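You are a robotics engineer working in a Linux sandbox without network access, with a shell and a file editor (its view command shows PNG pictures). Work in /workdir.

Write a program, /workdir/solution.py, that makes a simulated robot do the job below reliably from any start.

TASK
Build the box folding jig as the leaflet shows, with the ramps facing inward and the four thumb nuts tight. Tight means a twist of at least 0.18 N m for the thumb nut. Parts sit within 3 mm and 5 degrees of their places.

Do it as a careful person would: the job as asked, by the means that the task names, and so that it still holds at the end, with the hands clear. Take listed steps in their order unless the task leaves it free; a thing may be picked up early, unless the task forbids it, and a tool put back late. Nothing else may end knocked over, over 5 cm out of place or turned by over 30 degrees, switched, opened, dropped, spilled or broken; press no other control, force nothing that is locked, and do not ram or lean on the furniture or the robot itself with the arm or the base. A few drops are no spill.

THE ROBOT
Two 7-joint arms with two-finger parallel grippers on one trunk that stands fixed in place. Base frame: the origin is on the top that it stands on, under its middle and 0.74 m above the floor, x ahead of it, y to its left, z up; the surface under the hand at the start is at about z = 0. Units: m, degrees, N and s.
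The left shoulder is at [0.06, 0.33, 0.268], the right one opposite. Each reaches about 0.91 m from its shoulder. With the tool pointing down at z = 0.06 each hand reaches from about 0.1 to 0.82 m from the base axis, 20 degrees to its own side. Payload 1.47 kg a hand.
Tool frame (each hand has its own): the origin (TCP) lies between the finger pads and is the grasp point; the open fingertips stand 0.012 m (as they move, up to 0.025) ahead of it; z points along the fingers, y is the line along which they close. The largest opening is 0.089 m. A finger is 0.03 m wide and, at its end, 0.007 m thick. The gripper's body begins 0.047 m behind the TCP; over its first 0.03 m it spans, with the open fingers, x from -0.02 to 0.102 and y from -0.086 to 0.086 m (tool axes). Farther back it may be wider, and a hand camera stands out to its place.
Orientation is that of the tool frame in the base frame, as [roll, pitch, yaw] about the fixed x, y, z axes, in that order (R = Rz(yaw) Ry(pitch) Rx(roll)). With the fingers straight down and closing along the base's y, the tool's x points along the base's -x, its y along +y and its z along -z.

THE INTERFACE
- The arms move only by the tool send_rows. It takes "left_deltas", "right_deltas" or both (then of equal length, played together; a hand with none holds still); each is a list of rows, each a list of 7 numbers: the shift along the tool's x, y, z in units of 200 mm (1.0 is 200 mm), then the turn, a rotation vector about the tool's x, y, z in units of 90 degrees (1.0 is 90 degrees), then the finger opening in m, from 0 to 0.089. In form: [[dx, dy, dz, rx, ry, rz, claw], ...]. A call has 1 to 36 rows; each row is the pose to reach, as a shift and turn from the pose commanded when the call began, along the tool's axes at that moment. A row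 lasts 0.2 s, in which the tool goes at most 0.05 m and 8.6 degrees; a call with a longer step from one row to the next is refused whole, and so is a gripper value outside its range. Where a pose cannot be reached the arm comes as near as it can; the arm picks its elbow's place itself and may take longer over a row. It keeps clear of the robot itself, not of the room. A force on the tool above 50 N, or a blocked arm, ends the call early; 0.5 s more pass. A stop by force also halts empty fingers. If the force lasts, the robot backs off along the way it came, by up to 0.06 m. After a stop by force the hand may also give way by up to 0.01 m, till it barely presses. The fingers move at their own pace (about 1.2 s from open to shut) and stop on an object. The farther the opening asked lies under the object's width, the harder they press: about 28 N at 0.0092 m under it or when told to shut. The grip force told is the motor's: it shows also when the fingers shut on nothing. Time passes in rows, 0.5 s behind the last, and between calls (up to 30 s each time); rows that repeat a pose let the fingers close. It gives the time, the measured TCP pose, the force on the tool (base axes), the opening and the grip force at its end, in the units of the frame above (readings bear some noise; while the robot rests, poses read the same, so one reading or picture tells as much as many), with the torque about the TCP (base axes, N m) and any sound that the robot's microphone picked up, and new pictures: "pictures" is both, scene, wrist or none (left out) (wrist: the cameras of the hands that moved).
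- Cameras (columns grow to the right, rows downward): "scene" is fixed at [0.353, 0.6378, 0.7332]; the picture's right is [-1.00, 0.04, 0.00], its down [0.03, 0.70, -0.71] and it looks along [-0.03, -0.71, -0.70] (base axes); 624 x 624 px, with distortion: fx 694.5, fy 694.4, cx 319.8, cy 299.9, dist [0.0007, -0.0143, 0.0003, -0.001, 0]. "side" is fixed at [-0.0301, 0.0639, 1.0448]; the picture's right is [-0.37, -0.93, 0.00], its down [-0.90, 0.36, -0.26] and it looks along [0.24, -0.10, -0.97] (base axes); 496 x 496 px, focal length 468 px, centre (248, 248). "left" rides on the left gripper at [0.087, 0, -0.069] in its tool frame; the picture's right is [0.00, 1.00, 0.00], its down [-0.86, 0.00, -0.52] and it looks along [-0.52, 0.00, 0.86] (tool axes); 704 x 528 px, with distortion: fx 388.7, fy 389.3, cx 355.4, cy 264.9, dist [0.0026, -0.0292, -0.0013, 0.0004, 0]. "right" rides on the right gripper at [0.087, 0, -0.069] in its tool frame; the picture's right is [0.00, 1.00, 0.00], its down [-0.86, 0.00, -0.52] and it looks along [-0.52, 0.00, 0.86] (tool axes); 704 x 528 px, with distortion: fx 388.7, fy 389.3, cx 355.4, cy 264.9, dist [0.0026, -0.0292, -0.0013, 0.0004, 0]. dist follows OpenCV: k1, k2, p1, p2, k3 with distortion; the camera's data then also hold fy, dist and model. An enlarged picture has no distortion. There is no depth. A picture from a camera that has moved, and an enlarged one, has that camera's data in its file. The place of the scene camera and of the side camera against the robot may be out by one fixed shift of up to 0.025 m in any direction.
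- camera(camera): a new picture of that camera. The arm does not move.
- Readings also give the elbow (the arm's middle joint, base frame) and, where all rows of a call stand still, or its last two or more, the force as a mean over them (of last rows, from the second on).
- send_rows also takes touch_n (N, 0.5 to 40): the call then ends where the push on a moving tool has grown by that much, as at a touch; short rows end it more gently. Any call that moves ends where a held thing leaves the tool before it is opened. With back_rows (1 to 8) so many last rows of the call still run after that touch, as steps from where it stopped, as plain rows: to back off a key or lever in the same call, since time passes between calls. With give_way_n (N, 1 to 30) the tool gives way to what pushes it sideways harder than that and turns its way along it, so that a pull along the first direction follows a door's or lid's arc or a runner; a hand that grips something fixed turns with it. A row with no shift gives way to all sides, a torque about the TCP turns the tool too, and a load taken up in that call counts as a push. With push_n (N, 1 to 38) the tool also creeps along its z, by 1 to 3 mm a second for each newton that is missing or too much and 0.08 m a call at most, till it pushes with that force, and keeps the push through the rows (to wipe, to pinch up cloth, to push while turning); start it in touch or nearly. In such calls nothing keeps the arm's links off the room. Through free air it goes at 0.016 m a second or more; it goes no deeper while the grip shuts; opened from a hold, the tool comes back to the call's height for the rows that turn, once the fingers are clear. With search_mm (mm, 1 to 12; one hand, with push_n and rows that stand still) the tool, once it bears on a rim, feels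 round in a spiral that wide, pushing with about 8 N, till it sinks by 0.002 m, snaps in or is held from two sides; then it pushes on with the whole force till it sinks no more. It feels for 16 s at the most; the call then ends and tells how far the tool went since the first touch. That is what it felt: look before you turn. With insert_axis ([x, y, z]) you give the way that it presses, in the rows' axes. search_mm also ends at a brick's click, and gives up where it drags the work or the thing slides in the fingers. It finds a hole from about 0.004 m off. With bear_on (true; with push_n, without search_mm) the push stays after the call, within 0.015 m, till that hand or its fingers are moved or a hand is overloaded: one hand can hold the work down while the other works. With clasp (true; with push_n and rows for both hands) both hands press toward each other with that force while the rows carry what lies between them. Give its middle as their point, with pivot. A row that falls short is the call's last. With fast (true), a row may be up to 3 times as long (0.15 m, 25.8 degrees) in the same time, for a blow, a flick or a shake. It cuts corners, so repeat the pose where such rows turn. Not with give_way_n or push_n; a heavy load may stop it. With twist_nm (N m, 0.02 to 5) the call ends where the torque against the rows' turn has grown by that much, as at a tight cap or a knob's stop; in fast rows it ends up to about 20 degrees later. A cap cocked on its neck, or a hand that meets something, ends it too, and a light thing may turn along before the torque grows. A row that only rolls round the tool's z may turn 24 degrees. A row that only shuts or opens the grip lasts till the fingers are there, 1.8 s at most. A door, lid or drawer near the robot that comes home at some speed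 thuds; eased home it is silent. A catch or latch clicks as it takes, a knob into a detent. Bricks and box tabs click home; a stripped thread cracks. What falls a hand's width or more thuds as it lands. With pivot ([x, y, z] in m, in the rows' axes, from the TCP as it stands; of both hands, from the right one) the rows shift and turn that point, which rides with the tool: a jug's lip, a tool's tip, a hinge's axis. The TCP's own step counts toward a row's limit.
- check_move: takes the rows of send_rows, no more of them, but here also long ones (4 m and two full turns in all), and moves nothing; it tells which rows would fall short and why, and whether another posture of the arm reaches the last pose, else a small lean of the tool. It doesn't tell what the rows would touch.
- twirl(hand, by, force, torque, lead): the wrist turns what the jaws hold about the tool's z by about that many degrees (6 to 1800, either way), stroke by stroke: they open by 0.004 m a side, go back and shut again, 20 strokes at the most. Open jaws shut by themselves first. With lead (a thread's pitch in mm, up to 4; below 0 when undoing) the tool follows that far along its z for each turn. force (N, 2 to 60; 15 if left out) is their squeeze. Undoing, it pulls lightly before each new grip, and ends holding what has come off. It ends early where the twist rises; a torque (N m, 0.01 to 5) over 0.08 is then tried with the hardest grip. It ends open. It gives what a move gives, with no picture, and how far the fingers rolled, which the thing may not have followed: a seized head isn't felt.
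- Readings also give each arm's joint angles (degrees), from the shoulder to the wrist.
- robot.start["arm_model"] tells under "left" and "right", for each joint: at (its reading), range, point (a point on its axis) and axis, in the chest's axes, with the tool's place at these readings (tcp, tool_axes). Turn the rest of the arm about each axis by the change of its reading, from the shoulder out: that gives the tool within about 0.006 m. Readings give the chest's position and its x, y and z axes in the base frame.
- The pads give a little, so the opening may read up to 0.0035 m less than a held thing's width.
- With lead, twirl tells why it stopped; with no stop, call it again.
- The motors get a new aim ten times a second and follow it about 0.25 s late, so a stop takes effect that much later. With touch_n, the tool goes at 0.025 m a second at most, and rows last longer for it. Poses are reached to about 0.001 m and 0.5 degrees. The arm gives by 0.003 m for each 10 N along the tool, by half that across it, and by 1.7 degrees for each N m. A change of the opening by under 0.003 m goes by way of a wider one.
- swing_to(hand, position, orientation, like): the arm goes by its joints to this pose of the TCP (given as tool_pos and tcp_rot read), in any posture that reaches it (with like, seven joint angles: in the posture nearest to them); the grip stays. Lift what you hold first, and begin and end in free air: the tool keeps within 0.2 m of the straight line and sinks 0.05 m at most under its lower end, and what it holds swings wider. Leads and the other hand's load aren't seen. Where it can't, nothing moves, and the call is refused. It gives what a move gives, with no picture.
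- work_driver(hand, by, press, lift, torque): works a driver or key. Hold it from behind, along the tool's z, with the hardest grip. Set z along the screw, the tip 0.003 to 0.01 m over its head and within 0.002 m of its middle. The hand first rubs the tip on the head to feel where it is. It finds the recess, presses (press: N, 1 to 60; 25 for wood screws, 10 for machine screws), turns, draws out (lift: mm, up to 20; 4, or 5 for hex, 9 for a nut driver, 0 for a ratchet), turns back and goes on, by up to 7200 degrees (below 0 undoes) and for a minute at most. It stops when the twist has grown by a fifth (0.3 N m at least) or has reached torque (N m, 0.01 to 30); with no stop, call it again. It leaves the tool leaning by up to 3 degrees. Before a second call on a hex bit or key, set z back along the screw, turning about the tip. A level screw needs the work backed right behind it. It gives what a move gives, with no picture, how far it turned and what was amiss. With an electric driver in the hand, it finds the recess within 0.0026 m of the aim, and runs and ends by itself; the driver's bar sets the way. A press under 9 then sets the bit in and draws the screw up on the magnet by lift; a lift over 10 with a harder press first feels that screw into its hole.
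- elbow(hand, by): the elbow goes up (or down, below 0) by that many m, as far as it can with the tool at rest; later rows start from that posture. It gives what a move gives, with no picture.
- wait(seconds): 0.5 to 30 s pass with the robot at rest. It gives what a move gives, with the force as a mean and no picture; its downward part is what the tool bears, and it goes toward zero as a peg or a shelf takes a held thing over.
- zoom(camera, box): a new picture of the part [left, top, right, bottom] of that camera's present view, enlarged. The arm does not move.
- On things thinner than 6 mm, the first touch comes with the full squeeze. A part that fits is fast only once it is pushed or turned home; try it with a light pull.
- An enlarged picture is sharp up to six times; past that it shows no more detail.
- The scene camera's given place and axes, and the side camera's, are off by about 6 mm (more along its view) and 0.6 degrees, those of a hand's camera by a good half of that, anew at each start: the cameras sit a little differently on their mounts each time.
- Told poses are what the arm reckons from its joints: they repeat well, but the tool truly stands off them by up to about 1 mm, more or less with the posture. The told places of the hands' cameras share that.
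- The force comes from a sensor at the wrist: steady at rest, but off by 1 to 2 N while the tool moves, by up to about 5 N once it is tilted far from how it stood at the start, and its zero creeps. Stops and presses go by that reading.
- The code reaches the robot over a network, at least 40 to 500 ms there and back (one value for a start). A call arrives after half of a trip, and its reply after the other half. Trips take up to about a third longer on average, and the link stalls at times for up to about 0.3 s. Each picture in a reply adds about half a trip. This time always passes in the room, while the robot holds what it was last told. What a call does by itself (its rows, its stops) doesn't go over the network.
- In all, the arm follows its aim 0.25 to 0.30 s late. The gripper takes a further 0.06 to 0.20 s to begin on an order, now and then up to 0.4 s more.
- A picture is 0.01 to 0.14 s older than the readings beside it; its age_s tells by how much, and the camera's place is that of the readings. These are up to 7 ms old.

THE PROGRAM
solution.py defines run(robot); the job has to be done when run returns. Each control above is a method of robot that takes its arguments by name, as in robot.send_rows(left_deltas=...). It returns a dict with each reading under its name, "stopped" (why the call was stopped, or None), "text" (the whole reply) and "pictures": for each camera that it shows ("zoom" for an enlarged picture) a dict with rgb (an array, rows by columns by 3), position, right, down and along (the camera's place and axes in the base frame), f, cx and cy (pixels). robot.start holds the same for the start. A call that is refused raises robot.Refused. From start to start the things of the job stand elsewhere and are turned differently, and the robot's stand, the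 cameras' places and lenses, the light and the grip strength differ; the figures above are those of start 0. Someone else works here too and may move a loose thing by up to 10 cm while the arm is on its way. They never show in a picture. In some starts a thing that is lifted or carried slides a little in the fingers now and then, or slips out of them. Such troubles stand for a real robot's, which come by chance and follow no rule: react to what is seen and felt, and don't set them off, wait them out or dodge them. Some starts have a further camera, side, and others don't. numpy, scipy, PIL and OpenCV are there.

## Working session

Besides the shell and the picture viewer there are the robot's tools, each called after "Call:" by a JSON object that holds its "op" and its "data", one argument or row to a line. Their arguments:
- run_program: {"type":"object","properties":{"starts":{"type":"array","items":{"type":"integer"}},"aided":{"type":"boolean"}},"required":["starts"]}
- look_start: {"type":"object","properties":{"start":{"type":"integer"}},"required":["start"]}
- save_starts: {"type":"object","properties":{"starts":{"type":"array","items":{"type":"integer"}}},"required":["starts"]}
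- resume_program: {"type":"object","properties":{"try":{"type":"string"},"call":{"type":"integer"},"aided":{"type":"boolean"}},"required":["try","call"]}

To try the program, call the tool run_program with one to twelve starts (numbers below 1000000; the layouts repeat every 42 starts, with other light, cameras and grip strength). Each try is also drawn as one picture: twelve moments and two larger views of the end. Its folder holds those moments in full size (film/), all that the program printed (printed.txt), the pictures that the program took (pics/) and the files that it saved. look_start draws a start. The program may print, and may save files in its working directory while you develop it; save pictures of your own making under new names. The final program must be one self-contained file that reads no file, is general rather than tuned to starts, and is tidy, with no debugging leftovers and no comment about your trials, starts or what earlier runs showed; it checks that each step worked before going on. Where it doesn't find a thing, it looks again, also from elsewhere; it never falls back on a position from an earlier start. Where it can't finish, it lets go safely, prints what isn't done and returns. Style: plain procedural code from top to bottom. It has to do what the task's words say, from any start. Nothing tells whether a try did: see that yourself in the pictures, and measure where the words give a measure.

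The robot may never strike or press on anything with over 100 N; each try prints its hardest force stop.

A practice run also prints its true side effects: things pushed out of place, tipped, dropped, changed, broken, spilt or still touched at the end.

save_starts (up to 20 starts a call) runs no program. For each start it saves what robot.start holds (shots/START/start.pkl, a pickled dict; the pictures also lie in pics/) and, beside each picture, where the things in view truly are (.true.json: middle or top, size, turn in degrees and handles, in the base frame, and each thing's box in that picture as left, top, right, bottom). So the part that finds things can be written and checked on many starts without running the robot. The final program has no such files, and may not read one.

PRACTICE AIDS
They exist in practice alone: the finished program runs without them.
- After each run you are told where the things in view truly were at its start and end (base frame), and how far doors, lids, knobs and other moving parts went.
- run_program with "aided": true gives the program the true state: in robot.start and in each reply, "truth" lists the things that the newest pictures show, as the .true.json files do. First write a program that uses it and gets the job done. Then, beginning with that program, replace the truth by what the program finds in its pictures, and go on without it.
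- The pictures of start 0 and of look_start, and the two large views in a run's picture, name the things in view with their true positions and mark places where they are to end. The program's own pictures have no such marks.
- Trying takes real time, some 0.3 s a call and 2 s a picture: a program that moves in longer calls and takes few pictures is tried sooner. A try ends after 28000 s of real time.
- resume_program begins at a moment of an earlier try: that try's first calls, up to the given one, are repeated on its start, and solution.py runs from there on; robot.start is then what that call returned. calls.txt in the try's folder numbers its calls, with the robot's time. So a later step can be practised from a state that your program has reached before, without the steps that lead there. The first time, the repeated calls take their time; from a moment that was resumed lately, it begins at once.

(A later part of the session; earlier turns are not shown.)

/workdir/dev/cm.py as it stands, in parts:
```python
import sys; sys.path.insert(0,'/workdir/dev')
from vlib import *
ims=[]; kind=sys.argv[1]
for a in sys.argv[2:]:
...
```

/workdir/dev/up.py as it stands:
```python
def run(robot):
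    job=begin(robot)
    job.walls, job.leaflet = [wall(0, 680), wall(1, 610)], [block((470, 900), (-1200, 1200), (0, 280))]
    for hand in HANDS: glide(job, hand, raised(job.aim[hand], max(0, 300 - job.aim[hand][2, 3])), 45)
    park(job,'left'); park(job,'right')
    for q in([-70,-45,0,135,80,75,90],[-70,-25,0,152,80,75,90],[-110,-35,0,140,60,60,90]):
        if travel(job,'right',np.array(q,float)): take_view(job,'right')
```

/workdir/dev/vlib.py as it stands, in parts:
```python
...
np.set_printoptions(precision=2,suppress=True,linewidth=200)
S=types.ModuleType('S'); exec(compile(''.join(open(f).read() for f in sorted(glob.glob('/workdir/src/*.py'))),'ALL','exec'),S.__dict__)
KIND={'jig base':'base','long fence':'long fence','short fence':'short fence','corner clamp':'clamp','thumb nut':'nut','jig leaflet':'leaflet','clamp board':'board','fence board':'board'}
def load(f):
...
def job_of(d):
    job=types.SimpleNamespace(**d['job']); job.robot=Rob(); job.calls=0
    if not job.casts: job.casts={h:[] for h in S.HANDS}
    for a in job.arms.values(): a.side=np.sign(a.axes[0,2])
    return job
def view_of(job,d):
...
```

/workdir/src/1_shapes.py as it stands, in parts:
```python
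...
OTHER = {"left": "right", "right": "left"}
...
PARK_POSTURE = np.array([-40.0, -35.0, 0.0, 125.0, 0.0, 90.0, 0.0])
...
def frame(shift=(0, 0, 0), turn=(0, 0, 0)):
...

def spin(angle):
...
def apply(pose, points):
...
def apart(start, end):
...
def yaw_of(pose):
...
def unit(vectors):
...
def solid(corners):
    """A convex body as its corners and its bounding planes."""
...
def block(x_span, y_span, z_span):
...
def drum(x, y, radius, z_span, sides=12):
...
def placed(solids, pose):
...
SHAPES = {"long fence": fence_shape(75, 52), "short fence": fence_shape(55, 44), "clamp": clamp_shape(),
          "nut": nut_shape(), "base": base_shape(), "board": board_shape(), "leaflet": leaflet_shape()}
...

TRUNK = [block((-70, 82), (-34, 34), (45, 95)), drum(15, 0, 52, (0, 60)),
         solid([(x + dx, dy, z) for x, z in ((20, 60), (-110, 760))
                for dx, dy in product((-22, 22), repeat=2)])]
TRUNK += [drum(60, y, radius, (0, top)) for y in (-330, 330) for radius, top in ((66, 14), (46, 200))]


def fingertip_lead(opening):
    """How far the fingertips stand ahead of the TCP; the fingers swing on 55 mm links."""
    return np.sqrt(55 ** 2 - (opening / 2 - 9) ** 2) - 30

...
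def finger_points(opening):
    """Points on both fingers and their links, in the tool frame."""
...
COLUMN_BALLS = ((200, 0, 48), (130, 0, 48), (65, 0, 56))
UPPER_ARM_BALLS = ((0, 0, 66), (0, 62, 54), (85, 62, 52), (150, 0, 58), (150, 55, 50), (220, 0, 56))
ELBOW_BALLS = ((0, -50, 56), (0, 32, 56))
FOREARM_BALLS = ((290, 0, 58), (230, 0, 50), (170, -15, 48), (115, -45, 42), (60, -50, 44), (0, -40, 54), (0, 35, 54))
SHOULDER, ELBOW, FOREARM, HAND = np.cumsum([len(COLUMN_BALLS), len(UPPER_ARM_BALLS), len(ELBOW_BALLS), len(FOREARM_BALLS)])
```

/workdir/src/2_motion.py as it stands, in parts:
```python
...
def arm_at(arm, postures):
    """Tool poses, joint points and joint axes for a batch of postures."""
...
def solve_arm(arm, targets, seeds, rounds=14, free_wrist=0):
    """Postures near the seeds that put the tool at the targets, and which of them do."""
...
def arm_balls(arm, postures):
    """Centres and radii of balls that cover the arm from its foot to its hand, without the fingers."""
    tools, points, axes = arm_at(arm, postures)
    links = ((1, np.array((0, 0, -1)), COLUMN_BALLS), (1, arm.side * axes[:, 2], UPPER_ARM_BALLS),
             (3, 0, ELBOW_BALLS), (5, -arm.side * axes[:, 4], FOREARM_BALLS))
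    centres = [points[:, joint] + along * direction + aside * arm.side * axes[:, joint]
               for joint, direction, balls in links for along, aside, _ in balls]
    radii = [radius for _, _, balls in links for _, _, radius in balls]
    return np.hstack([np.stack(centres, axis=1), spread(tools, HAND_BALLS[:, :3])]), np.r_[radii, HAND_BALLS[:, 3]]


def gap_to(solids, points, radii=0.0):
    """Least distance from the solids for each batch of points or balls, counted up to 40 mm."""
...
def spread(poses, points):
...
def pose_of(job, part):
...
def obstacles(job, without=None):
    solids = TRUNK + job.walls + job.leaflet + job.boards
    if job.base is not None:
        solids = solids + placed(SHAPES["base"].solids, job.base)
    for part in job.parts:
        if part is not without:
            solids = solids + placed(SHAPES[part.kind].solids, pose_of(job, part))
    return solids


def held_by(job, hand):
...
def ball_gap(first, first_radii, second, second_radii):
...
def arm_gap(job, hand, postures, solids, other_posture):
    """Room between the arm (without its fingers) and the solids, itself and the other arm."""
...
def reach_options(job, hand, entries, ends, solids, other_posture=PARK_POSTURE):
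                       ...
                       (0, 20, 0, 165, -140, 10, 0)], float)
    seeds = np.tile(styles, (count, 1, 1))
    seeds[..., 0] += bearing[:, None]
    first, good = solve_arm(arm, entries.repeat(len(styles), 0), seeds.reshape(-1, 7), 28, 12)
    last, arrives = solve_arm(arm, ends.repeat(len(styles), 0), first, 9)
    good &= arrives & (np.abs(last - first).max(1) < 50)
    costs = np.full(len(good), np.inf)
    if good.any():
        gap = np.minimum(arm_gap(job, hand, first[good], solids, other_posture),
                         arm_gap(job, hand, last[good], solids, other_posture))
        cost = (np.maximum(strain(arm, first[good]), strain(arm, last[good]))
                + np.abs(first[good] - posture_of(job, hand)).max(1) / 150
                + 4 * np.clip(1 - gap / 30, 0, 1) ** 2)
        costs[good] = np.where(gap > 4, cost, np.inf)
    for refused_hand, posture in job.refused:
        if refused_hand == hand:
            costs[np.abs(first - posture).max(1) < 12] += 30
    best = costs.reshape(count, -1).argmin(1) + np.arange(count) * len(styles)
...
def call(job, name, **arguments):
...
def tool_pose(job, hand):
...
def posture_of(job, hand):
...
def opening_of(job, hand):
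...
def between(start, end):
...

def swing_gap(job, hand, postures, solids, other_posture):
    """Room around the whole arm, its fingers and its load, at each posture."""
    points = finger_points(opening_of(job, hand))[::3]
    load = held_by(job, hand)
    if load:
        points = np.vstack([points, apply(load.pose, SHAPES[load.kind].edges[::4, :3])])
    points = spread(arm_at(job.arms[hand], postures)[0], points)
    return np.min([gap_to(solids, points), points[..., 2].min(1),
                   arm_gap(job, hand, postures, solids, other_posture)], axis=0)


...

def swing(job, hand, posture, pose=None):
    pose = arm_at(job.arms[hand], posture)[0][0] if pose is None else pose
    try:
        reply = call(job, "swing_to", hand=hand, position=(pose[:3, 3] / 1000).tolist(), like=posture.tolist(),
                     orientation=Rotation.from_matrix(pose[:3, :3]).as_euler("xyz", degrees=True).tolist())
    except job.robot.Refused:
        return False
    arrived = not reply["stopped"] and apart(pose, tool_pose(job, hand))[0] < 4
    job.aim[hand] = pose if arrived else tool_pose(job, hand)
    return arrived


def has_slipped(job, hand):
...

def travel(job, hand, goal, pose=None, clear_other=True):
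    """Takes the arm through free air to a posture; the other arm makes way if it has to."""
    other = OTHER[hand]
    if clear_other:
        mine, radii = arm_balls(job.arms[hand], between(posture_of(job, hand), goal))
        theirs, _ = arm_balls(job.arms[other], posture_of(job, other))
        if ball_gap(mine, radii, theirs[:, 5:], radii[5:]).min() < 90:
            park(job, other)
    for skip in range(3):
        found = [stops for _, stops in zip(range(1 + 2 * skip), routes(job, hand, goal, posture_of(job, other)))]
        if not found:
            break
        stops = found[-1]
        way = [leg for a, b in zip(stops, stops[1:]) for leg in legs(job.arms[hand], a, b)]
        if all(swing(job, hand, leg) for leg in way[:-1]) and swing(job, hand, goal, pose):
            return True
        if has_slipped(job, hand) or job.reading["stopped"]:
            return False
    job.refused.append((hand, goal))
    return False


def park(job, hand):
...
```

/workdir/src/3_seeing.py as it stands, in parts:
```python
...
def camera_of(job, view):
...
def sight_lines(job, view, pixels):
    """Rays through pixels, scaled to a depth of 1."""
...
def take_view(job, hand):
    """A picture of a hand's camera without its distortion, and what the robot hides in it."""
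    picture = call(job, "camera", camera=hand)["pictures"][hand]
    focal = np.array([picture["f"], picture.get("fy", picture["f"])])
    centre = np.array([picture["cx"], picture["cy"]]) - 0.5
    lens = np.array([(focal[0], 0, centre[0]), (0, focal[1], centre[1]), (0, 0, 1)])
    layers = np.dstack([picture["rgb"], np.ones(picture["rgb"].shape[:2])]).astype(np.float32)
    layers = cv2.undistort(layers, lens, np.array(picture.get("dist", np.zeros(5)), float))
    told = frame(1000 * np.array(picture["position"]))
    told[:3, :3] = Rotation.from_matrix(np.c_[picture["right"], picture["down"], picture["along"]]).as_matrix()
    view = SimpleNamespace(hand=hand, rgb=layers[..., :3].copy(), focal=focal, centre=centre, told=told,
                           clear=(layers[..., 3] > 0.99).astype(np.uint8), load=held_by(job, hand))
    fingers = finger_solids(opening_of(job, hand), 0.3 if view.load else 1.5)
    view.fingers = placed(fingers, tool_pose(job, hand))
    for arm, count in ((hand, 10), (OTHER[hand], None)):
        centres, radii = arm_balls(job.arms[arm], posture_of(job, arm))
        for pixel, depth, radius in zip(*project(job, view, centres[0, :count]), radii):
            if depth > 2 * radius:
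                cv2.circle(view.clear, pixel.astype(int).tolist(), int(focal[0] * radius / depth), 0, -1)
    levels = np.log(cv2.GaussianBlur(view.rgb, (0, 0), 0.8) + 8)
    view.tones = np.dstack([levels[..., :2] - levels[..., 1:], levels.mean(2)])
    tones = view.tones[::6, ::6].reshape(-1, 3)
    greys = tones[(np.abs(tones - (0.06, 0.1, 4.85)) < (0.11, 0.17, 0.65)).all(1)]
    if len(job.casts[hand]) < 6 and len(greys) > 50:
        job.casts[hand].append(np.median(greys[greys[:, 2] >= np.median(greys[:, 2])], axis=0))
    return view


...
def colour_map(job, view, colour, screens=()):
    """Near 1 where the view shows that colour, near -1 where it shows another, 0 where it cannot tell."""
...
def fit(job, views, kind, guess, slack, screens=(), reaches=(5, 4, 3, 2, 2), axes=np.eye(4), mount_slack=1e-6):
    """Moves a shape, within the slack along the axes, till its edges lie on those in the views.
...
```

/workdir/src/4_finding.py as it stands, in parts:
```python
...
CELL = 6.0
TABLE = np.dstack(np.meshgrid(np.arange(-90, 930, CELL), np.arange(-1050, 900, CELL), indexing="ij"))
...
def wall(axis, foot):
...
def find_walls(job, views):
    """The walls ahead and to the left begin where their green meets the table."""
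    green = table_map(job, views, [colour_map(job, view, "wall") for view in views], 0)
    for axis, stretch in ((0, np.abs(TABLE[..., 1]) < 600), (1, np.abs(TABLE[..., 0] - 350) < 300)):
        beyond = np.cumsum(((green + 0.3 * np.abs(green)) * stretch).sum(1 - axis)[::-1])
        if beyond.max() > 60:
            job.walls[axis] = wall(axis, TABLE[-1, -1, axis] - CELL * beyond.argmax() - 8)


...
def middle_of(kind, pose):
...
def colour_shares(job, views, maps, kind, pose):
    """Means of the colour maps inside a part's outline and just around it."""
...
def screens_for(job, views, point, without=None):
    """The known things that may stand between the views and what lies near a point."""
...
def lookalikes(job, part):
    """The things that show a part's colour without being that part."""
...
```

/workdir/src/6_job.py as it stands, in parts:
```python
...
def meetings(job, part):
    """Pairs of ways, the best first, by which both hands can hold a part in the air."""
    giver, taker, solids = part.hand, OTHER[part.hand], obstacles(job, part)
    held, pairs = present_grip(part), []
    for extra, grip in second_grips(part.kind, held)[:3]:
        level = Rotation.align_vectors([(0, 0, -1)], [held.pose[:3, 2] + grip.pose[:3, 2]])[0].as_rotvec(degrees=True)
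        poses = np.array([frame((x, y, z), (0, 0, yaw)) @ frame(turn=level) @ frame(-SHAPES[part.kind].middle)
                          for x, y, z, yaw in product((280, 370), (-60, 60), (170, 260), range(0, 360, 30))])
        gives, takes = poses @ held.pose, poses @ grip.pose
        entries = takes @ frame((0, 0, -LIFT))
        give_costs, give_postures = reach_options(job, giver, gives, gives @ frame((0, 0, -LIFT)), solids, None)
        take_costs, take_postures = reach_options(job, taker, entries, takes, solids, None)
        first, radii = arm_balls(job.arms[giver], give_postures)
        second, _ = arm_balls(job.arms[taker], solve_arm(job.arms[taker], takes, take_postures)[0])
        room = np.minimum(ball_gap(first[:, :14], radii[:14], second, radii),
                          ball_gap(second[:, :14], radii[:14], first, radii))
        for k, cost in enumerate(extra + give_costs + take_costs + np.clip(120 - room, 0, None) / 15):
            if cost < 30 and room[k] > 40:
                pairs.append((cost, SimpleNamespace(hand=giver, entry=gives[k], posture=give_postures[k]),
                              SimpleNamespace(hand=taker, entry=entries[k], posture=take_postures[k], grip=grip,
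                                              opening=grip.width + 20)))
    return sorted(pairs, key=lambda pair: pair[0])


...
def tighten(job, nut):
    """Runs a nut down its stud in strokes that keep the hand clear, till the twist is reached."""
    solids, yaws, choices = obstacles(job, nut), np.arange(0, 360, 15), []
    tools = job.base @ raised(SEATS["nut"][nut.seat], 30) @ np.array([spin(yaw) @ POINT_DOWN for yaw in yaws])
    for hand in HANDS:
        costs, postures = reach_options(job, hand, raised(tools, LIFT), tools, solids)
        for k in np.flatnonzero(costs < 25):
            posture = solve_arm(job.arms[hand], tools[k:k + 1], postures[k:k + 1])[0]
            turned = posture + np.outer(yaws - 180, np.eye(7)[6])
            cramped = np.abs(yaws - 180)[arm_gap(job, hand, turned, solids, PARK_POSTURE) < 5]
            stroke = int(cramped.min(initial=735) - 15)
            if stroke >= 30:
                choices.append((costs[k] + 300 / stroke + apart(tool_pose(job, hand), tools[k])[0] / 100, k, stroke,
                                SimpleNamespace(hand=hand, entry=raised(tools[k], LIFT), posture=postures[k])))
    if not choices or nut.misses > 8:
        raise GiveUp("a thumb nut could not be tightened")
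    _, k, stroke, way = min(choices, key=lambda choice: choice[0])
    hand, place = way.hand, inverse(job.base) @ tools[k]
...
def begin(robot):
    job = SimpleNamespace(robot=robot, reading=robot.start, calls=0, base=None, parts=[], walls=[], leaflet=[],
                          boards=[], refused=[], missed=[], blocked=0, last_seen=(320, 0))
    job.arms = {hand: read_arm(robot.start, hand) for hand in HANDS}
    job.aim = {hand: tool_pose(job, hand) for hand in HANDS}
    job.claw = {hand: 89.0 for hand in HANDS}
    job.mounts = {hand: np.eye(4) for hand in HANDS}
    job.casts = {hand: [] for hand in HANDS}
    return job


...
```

View /tmp/o.png

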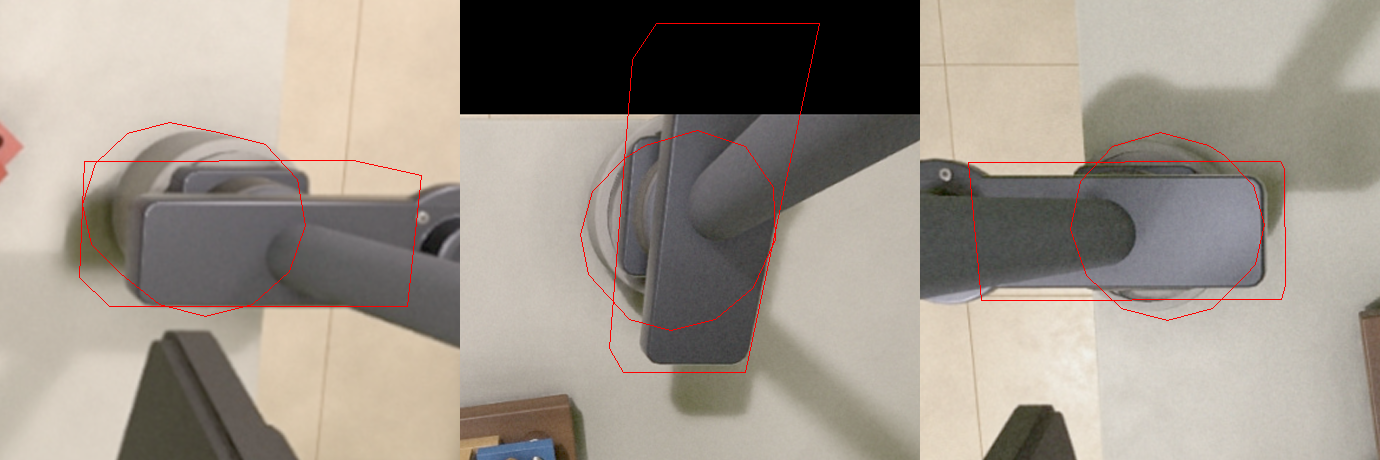

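```bash
cd /workdir && python3 - <<'EOF'
import sys; sys.path.insert(0,'/workdir/dev'); from vlib import *
V=[]
for f,t,s in(('runs/010_start11/v0006.pkl',(-844.04,-350.36),1.91889),('runs/011_start4/v0399.pkl',(-350.87,114.32),1.1813),('runs/011_start4/v0412.pkl',(-125.43,-90.18),1.43898)):
    d=load(f); job=job_of(d); V.append((job,view_of(job,d),np.array(t),s))
def ray(i,u): job,v,t,s=V[i]; return S.camera_of(job,v)[:3,3],S.unit(S.sight_lines(job,v,(np.array(u)-t)/s))
def tri(*us):
    R=[ray(i,u) for i,u in enumerate(us) if u]; A=[np.eye(3)-np.outer(d,d) for e,d in R]; p=np.linalg.solve(sum(A),sum(a@e for a,(e,d) in zip(A,R))); return p,[round(np.linalg.norm(a@(p-e)),1) for a,(e,d) in zip(A,R)]
print(tri((145,201),(190,363),(345,286)),tri((140,302),(288,363),(345,178)),tri((300,255),(260,208),(183,232)),sep='\n')
for i,u in((2,(363,210)),(0,(113,205)),(0,(200,131)),(1,(135,205))):
    e,d=ray(i,u); print(e-d*e[2]/d[2])
EOF
grep -n "^13\|^ *13 " tab.txt | cut -c1-300; cat dev/feas.py
```

```text
(array([ 73.37, -24.18, 109.45]), [np.float64(0.5), np.float64(1.1), np.float64(1.5)])
(array([ 73.43,  26.41, 109.68]), [np.float64(0.7), np.float64(1.4), np.float64(2.0)])
(array([ -0.67,   0.54, 112.5 ]), [np.float64(1.8), np.float64(2.0), np.float64(0.7)])
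[79.08  9.8   0.  ]
[47.88  0.61  0.  ]
[ -4.04 -46.34   0.  ]
[ -3.05 -43.15   0.  ]
import sys; sys.path.insert(0,'/workdir/dev'); from vlib import *
def world(n):
    r=Rob(); r.start=pickle.load(open(f'/workdir/shots/{n}/start.pkl','rb')); job=S.begin(r); T={}
    for f in glob.glob(f'/workdir/shots/{n}/pics/*.true.json'):
        for t in json.load(open(f))['things']:
            if t['name'] in KIND: T[t['name'],tuple(t['centre'])]=t
    T=list(T.values()); job.walls=[S.wall(0,692 if n in(13,17,34,35) else 742),S.wall(1,670)]
    for t in T:
        k=KIND[t['name']]
        if k=='base': job.base=tpose(t)
        if k=='leaflet': job.leaflet=S.placed(S.SHAPES[k].solids,tpose(t))
        if k=='board': job.boards+=S.placed(S.SHAPES[k].solids,tpose(t))
    for t in T:
        k=KIND[t['name']]
        if k in S.PARTS:
            P=tpose(t); c=np.array(t['centre'])*1000
            if t['tilt']>80: P=S.frame(c,(0,0,t['yaw']))@S.frame(turn=(90,0,0))@S.frame(-S.SHAPES[k].middle)
            if t['tilt']%90>1:
                c2=S.tipped_poses(job,k,P)
                if c2: P=min(c2,key=lambda Q:abs(S.tilt_of(Q)-t['tilt']))
            else: P=S.levelled(job,k,P)
            job.parts.append(types.SimpleNamespace(kind=k,pose=P,hand=None,seat=None,tight=False,misses=0,quality=.8,views=[],tilt=t['tilt']))
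    for h in S.HANDS: job.reading[h+'_joint angles']=S.PARK_POSTURE
    return job
if __name__=='__main__':
  for n in eval(sys.argv[1]):
    job=world(n); t0=time.time(); out=[]
    for k in S.PARTS:
        todo=S.loose_parts(job,[k])
        for p in todo+todo:
            if p.seat is not None: continue
            w=S.best_pick(job,p,S.seat_poses(job,k)); m=S.middle_of(k,p.pose).round().astype(int)
            if w is None: out.append('NOPICK %s %s t%d'%(k,m,p.tilt)); continue
            put=S.ways(job,w.hand,p,S.seat_poses(job,k),[w.grip],(7,)); note=''
            if not put:
                put=sorted(sum((S.ways(job,h,p,S.seat_poses(job,k),S.GRIPS[k],(7,)) for h in S.HANDS),[]),key=lambda w:w.cost); note='indirect' if put else 'NOSEAT %s'%S.seat_poses(job,k)[0][:2,3].round()
            if w.cost>11 or note: out.append('%s %s t%d %s c%.0f g%.0f %s'%(k[:2],m[:2],p.tilt,w.hand[0],w.cost,w.grip.cost,note))
            p.seat=S.free_seats(job,k)[put[0].index if put else 0]; p.pose=S.SEATS[k][p.seat]
    print(n,len(job.parts),'%.0fs'%(time.time()-t0),'; '.join(out),flush=True)
```

```bash
cd /workdir && cat > dev/ed.py <<'EOF'
import glob
def sub(old,new,count=1):
    hits=[(f,open(f).read()) for f in sorted(glob.glob('/workdir/src/*.py'))]; hits=[(f,s) for f,s in hits if old in s]
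    n=sum(s.count(old) for f,s in hits)
    assert n==count,(n,old)
    for f,s in hits: open(f,'w').write(s.replace(old,new))
def fn(name,new):
    for f in sorted(glob.glob('/workdir/src/*.py')):
        s=open(f).read(); a=s.find('\ndef %s('%name)
        if a>=0:
            b=s.find('\n\n\n',a+1); b=len(s)-1 if b<0 else b
            new=new.strip('\n')
            open(f,'w').write(s[:a+1]+new+s[b:] if new else s[:a-2]+s[b:]); return
    raise KeyError(name)
EOF
python3 - <<'EOF'
import sys; sys.path.insert(0,'/workdir/dev'); from ed import *
sub('''TRUNK = [block((-70, 82), (-34, 34), (45, 95)), drum(15, 0, 52, (0, 60)),
         solid([(x + dx, dy, z) for x, z in ((20, 60), (-110, 760))
                for dx, dy in product((-22, 22), repeat=2)])]
''','''TRUNK = [block((-110, 75), (-28, 28), (85, 112)), drum(0, 0, 50, (0, 85)),
         solid([(x + dx, dy, z) for x, z in ((0, 112), (-110, 760)) for dx, dy in product((-18, 18), repeat=2)])]
''')
sub('''(46, 200))]
''','''(46, 200))]

# The wall ahead, its shelf and the wall to the left, from the corner where they meet the table.
ROOM = [block((0, 300), (-2500, 300), (0, 1500)), block((-260, 0), (-2500, 0), (740, 1500)),
        block((-2000, 0), (0, 300), (0, 1500))]
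''')
sub("TRUNK + job.walls + job.leaflet","TRUNK + placed(ROOM, frame(job.corner)) + job.leaflet")
fn('wall','')
sub("job.walls[axis] = wall(axis, TABLE[-1, -1, axis] - CELL * beyond.argmax() - 8)","job.corner[axis] = TABLE[-1, -1, axis] - CELL * beyond.argmax() - 8")
sub("job.walls, job.leaflet = [wall(0, 680), wall(1, 610)], [","job.corner, job.leaflet = [680, 610, 0], [")
sub("walls=[], ","corner=None, ")
fn('arm_gap','''
def arm_gaps(job, hand, postures, solids, other_posture):
    """Room between the arm (without its fingers) and the solids, the table, itself and the other arm."""
    centres, radii = arm_balls(job.arms[hand], postures)
    gaps = [gap_to(solids, centres[:, ELBOW:], radii[ELBOW:]), (centres[:, ELBOW:, 2] - radii[ELBOW:]).min(1),
            ball_gap(centres[:, WRIST:], radii[WRIST:], centres[:, :ELBOW - 1], radii[:ELBOW - 1]) - OWN_MARGIN]
    if other_posture is not None:
        other, _ = arm_balls(job.arms[OTHER[hand]], other_posture)
        gaps.append(ball_gap(centres, radii, other, radii) - OWN_MARGIN)
    return np.array(gaps)
''')
sub('''FOREARM_BALLS = ((290, 0, 58), (230, 0, 50), (170, -15, 48), (115, -45, 42), (60, -50, 44), (0, -40, 54), (0, 35, 54))
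SHOULDER, ELBOW, FOREARM, HAND = np.cumsum([len(COLUMN_BALLS), len(UPPER_ARM_BALLS), len(ELBOW_BALLS), len(FOREARM_BALLS)])
''','''FOREARM_BALLS = ((290, 0, 58), (230, 0, 50), (170, -15, 48))
WRIST_BALLS = ((115, -45, 42), (60, -50, 44), (0, -40, 54), (0, 35, 54))
ELBOW = len(COLUMN_BALLS + UPPER_ARM_BALLS)
WRIST = ELBOW + len(ELBOW_BALLS + FOREARM_BALLS)
HAND = WRIST + len(WRIST_BALLS)
OWN_MARGIN = 10.0
''')
sub("axes[:, 4], FOREARM_BALLS))","axes[:, 4], FOREARM_BALLS + WRIST_BALLS))")
sub('''        gap = np.minimum(arm_gap(job, hand, first[good], solids, other_posture),
                         arm_gap(job, hand, last[good], solids, other_posture))''','''        gap = np.minimum(arm_gaps(job, hand, first[good], solids, other_posture),
                         arm_gaps(job, hand, last[good], solids, other_posture)).min(0)''')
fn('swing_gap','''
def swing_gaps(job, hand, postures, solids):
    """The least of each of the arm's gaps over some postures, and the same for its fingers and its load."""
    points = finger_points(opening_of(job, hand))[::3]
    load = held_by(job, hand)
    if load:
        points = np.vstack([points, apply(load.pose, SHAPES[load.kind].edges[::4, :3])])
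    points = spread(arm_at(job.arms[hand], postures)[0], points)
    return np.r_[gap_to(solids, points).min(), points[..., 2].min(),
                 arm_gaps(job, hand, postures, solids, posture_of(job, OTHER[hand])).min(1)]
''')
fn('routes','''
def routes(job, hand, goal):
    """Yields chains of postures that lead clear of everything to the goal, plain ones first."""
    arm, start = job.arms[hand], posture_of(job, hand)
    solids, ends = obstacles(job, held_by(job, hand)), np.array([start, goal])
    margins = np.minimum(18, swing_gaps(job, hand, ends, solids) - 2)
    tools = arm_at(arm, ends)[0]
    firsts, lasts = [[]], [[]]
    for shift in ((0, 0, 60), (0, 0, 140), (-70, 0, 100), (70, 0, 100), (70, 0, 20), (0, 0, 230)):
        postures, reached = solve_arm(arm, frame(shift) @ tools, ends)
        for detours, posture, good in zip((firsts, lasts), postures, reached & (tools[:, 2, 3] + shift[2] < 430)):
            detours += [[posture]] * int(good)
    middles = [[]] + [[np.r_[bearing, PARK_POSTURE[1:6], (start[6] + goal[6]) / 2]]
                      for bearing in ((start[0] + goal[0]) / 2, start[0], goal[0], 0)]
    chains = [np.array([start, *first, *middle, *last, goal]) for first, middle, last in product(firsts, middles, lasts)]
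    passable = {}
    for chain in sorted(chains, key=lambda chain: (np.abs(np.diff(chain[:, :6], axis=0)).max(1) + 10).sum()):
        for a, b in zip(chain, chain[1:]):
            if (*a, *b) not in passable:
                downward = arm_at(arm, between(a, b))[0][:, 2, 2].max() < max(-0.25, tools[:, 2, 2].max() + 0.1)
                passable[(*a, *b)] = downward and (swing_gaps(job, hand, between(a, b), solids) >= margins).all()
            if not passable[(*a, *b)]:
                break
        else:
            yield chain
''')
fn('legs','''
def legs(job, hand, start, end, depth=0):
    """Cuts a swing into pieces in which the tool stays near the straight line and a load tips little."""
    tools = arm_at(job.arms[hand], np.linspace(start, end, 9))[0]
    path, tips = tools[:, :3, 3], held_by(job, hand) and (tools[:, 2, :3] @ tools[0, 2, :3]).min() < 0.88
    bow = np.linalg.norm(path - np.linspace(path[0], path[-1], 9), axis=1).max()
    sag = min(path[0, 2], path[-1, 2]) - path[:, 2].min()
    if depth >= 3 or (bow < 90 and sag < 25 and np.abs(end - start)[:6].max() < 100 and not tips):
        return [end]
    middle = (start + end) / 2
    return legs(job, hand, start, middle, depth + 1) + legs(job, hand, middle, end, depth + 1)
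''')
fn('swing','''
def swing(job, hand, posture, pose=None):
    pose = arm_at(job.arms[hand], posture)[0][0] if pose is None else pose
    try:
        reply = call(job, "swing_to", hand=hand, position=(pose[:3, 3] / 1000).tolist(), like=posture.tolist(),
                     orientation=Rotation.from_matrix(pose[:3, :3]).as_euler("xyz", degrees=True).tolist())
    except job.robot.Refused:
        return False
    arrived = not reply["stopped"] and apart(pose, tool_pose(job, hand))[0] < 4
    job.aim[hand] = pose if arrived else tool_pose(job, hand)
    return arrived and not has_slipped(job, hand)
''')
fn('travel','''
def travel(job, hand, goal, pose=None, clear_other=True):
    """Takes the arm through free air to a posture; the other arm makes way if it has to."""
    other = OTHER[hand]
    mine, radii = arm_balls(job.arms[hand], between(posture_of(job, hand), goal))
    theirs, _ = arm_balls(job.arms[other], posture_of(job, other))
    crowded = clear_other and ball_gap(mine, radii, theirs, radii).min() < 90
    chain = None if crowded else next(routes(job, hand, goal), None)
    if chain is None and clear_other:
        park(job, other)
        chain = next(routes(job, hand, goal), None)
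    if chain is not None:
        stops = [stop for a, b in zip(chain, chain[1:]) for stop in legs(job, hand, a, b)]
        if all(swing(job, hand, stop) for stop in stops[:-1]) and swing(job, hand, goal, pose):
            return True
    if not has_slipped(job, hand):
        job.refused.append((hand, goal))
    return False
''')
sub("((hand, 10), (OTHER[hand], None))","((hand, WRIST - 1), (OTHER[hand], None))")
sub('''ball_gap(first[:, :14], radii[:14], second, radii),
                          ball_gap(second[:, :14], radii[:14], first, radii))''','''ball_gap(first[:, :HAND], radii[:HAND], second, radii),
                          ball_gap(second[:, :HAND], radii[:HAND], first, radii))''')
sub("arm_gap(job, hand, turned, solids, PARK_POSTURE) < 5","arm_gaps(job, hand, turned, solids, PARK_POSTURE).min(0) < 4")
s=open('dev/feas.py').read().replace("job.walls=[S.wall(0,692 if n in(13,17,34,35) else 742),S.wall(1,670)]","job.corner=[692 if n in(13,17,34,35) else 742,670,0]"); open('dev/feas.py','w').write(s)
s=open('dev/vlib.py').read().replace("    for a in job.arms.values(): a.side","    if hasattr(job,'walls'): job.corner=[job.walls[0][0].min(0)[0],job.walls[1][0].min(0)[1],0] if job.walls else [690,610,0]\n    for a in job.arms.values(): a.side"); open('dev/vlib.py','w').write(s)
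EOF
(python3 dev/feas.py "range(0,42,2)" > /tmp/f0.txt 2>&1 &) ; timeout 560 python3 dev/feas.py "[13,1,17,35,31,11,29,5,7,9]"
```

```text
13 12 33s sh [ 97 -27] t0 r c42 g8 indirect
1 12 24s 
17 12 29s cl [  84 -492] t0 r c34 g6 indirect
35 12 31s cl [  28 -515] t0 r c14 g2 
31 12 28s 
11 12 29s 
29 12 24s lo [548 481] t90 l c32 g4 indirect; sh [178 423] t90 l c34 g5 indirect
5 12 22s cl [113 -70] t0 l c32 g3 indirect
7 12 22s cl [ 507 -139] t14 r c29 g3 indirect
9 12 23s sh [190 298] t7 l c12 g2 ; cl [ 509 -236] t13 r c29 g3 indirect
```

```bash
cd /workdir && cat > dev/flip.py <<'EOF'
import sys; sys.path.insert(0,'/workdir/dev')
from vlib import *
R={}
for folder in sys.argv[1:]:
  for f in sorted(glob.glob(folder+'/v*.pkl')):
    d=load(f); job=job_of(d); v=None
    for p in job.parts:
        if 'fence' not in p.kind: continue
        P=S.pose_of(job,p); m=S.middle_of(p.kind,P); T=S.tool_pose(job,d['args']['camera'])
        if np.linalg.norm(m[:2]-T[:2,3])>50 or T[2,3]>300: continue
        tr=[t for t in d['truth'] or [] if KIND.get(t['name'])==p.kind and np.linalg.norm(np.array(t['centre'])*1000-m)<6]
        if not tr or tr[0]['tilt']>20: continue
        if abs((tr[0]['yaw']-S.yaw_of(P)+180)%360-180)>90: P=P@S.spin(180)
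        v=v or view_of(job,d); q=[]
        for Q in(P,P@S.spin(180)):
            sc=S.screens_for(job,[v],m,p); maps=[S.colour_map(job,v,p.kind,[] if p.hand else S.lookalikes(job,p))]
            Q,s=S.fit(job,[v],p.kind,Q,(2,1,2,1,2,1.5),sc,axes=T); i,a=S.colour_shares(job,[v],maps,p.kind,Q); q.append(.6*s+.3*i-.1*a)
        R.setdefault((p.kind,'held' if p.hand else 'loose' if p.seat is None else 'seat'),[]).append('%s:%s %d/%d'%(folder[-2:],f[-7:-4],100*q[0],100*(q[0]-q[1])))
for k,x in R.items(): print(k,', '.join(x))
EOF
python3 dev/flip.py runs/011_start*; cat /tmp/f0.txt
```

```text
('long fence', 'loose') t1:036 75/15, t1:038 67/23, 29:036 76/30, 29:076 75/19, 29:082 76/22, 29:088 75/29, 29:104 75/20, 29:110 75/32, 29:116 76/20, 29:126 74/23, 29:132 75/20, 29:146 76/21, 29:163 75/21, 29:173 75/20, 29:203 75/19, 29:209 75/21, t4:039 85/21, t4:056 76/16
('long fence', 'held') t1:044 51/13, t1:047 38/-3, t1:049 78/22, t1:078 68/21, t1:080 72/19, t1:082 72/21, 29:061 72/40, 29:063 72/40, 29:303 85/39, 29:305 85/38, 29:307 84/34, t4:045 67/17, t4:047 76/23, t4:049 76/22, t4:062 67/15, t4:066 59/16, t4:068 73/15
('long fence', 'seat') t1:054 78/16, t1:087 76/24, 29:068 82/19, 29:312 91/19, t4:054 80/28, t4:073 80/17
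('short fence', 'loose') t1:089 80/18, t1:116 81/20, t1:136 67/13, 29:314 80/17, t4:075 83/17, t4:092 84/25
('short fence', 'held') t1:095 62/28, t1:098 45/9, t1:100 71/16, t1:102 69/12, t1:104 73/17, t1:107 69/12, t1:109 73/17, t1:122 69/12, t1:124 74/14, t1:126 77/17, t1:142 77/21, t1:147 78/22, t1:149 78/21, 29:320 71/17, 29:325 73/14, 29:327 73/14, 29:396 77/28, 29:398 74/22, t4:081 75/20, t4:083 51/12, t4:085 57/12, t4:098 73/16, t4:100 71/16, t4:102 71/18
('short fence', 'seat') t1:114 81/20, t1:131 81/24, t1:154 81/26, 29:332 80/31, 29:394 79/12, 29:403 83/15, t4:090 78/18, t4:107 80/20
0 12 24s cl [ 164 -290] t0 r c34 g3 indirect
2 12 28s 
4 12 30s cl [ 252 -416] t0 r c11 g0 
6 12 20s sh [193 379] t8 l c13 g3 
8 12 29s 
10 12 22s 
12 12 21s cl [ 439 -361] t0 r c29 g3 indirect
14 12 32s lo [271 318] t90 l c32 g5 indirect; cl [ 579 -345] t0 r c29 g3 indirect
16 12 22s sh [191 490] t90 l c32 g3 indirect; cl [131   6] t0 l c30 g3 indirect
18 12 24s cl [ 212 -346] t12 r c33 g6 indirect
20 12 21s 
```

```bash
cd /workdir && sed -n '/^#38 /,/^#54 /p' runs/011_start1/log.txt | cut -c1-140; python3 dev/cm.py "long fence" 011_start1:44 011_start1:47 >/dev/null
```

```text
#38 camera left [1.1/98]
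  < locate lo loose q0.57 [ 0.3 -0.4  1.6 -1.  -1.2 -0.4]
  < look_again lo[527.5 401.4  32.2] y-153 t6
#39 send_ l t=85.9 [530.0, 398.5, 113.7] [-177.4, 5.4, 27.0] F [0.0, 0.1, 0.1] Tz 0.0 w 88.9   [101]
#40 send_ l t=87.7 [530.0, 398.5, 113.7] [-177.4, 5.4, 27.0] F [0.1, -0.2, 0.1] Tz 0.0 w 45.7   [102]
#41 send_ l t=91.3 [528.7, 401.4, 43.7] [-177.4, 5.4, 27.0] F [-0.1, 0.0, 0.2] Tz 0.0 w 45.7   [103]
#42 send_ l t=92.9 [528.7, 401.4, 43.8] [-177.4, 5.4, 27.0] F [-0.1, 0.0, 0.2] Tz 0.0 w 29.9   [105]
#43 send_ l t=94.5 [530.2, 398.4, 113.7] [-177.4, 5.4, 27.0] F [0.0, -0.2, -1.2] Tz -0.01 w 29.9   [106]
#44 camera left [0.8/107]
  < locate lo held q0.19 [ 0.1  0.4  0.5  0.1  1.1 -0.2]
> fit_in_place lo[529.  398.4 102.1] y-153 t6 in l
#45 swing l t=96.1 [530.3, 398.7, 253.4] [-177.4, 5.4, 27.0] F [0.2, 0.0, -1.3] Tz 0.0 w 29.9 q [-7, 5, -1, 106, -1, 75, 19] off 0  [108]
#46 swing l t=98.2 [270.7, 129.7, 135.3] [179.9, -0.2, -90.0] F [0.1, -0.2, -1.5] Tz 0.0 w 29.9 q [44, -28, -1, 160, 0, 48, -46] off 0  [110
#47 camera left [1.2/111]
  < locate lo held q0.71 [ 1.6 -1.3  0.7  0.3  0.7 -0.2]
  < fit base s0.78 [ 0.5  0.3 -0.   0.1]
#48 send_ l t=100.4 [268.8, 128.2, 88.4] [-179.8, 0.4, -89.6] F [0.0, 0.0, -1.2] Tz 0.01 w 29.9   [113]
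#49 camera left [0.8/114]
  < locate lo held q0.73 [-0.3 -0.1  0.1  0.2  0.1  0.1]
  < fit base s0.81 [-0.3 -0.4  0.2  0. ]
#50 send_ l t=103.8 [269.9, 128.1, 65.7] [-179.6, 0.8, -89.6] F [0.1, 0.0, -0.9] Tz 0.02 w 29.9  !["stopped in row 10 (left hand): the force
  < sink_onto ok [ 0.3 -0.3  0.7]
#51 send_ l t=105.2 [269.8, 128.1, 65.7] [-179.6, 0.8, -89.6] F [0.1, -0.1, -0.2] Tz 0.0 w 36.4   [118]
#52 send_ l t=106.8 [269.7, 128.6, 136.2] [-179.6, 0.8, -89.6] F [0.2, 0.0, -0.3] Tz 0.0 w 36.4   [119]
#53 send_ l t=108.6 [269.8, 128.6, 136.1] [-179.6, 0.8, -89.6] F [0.2, 0.0, -0.1] Tz 0.0 w 88.9   [120]
#54 camera left [0.9/120]
```

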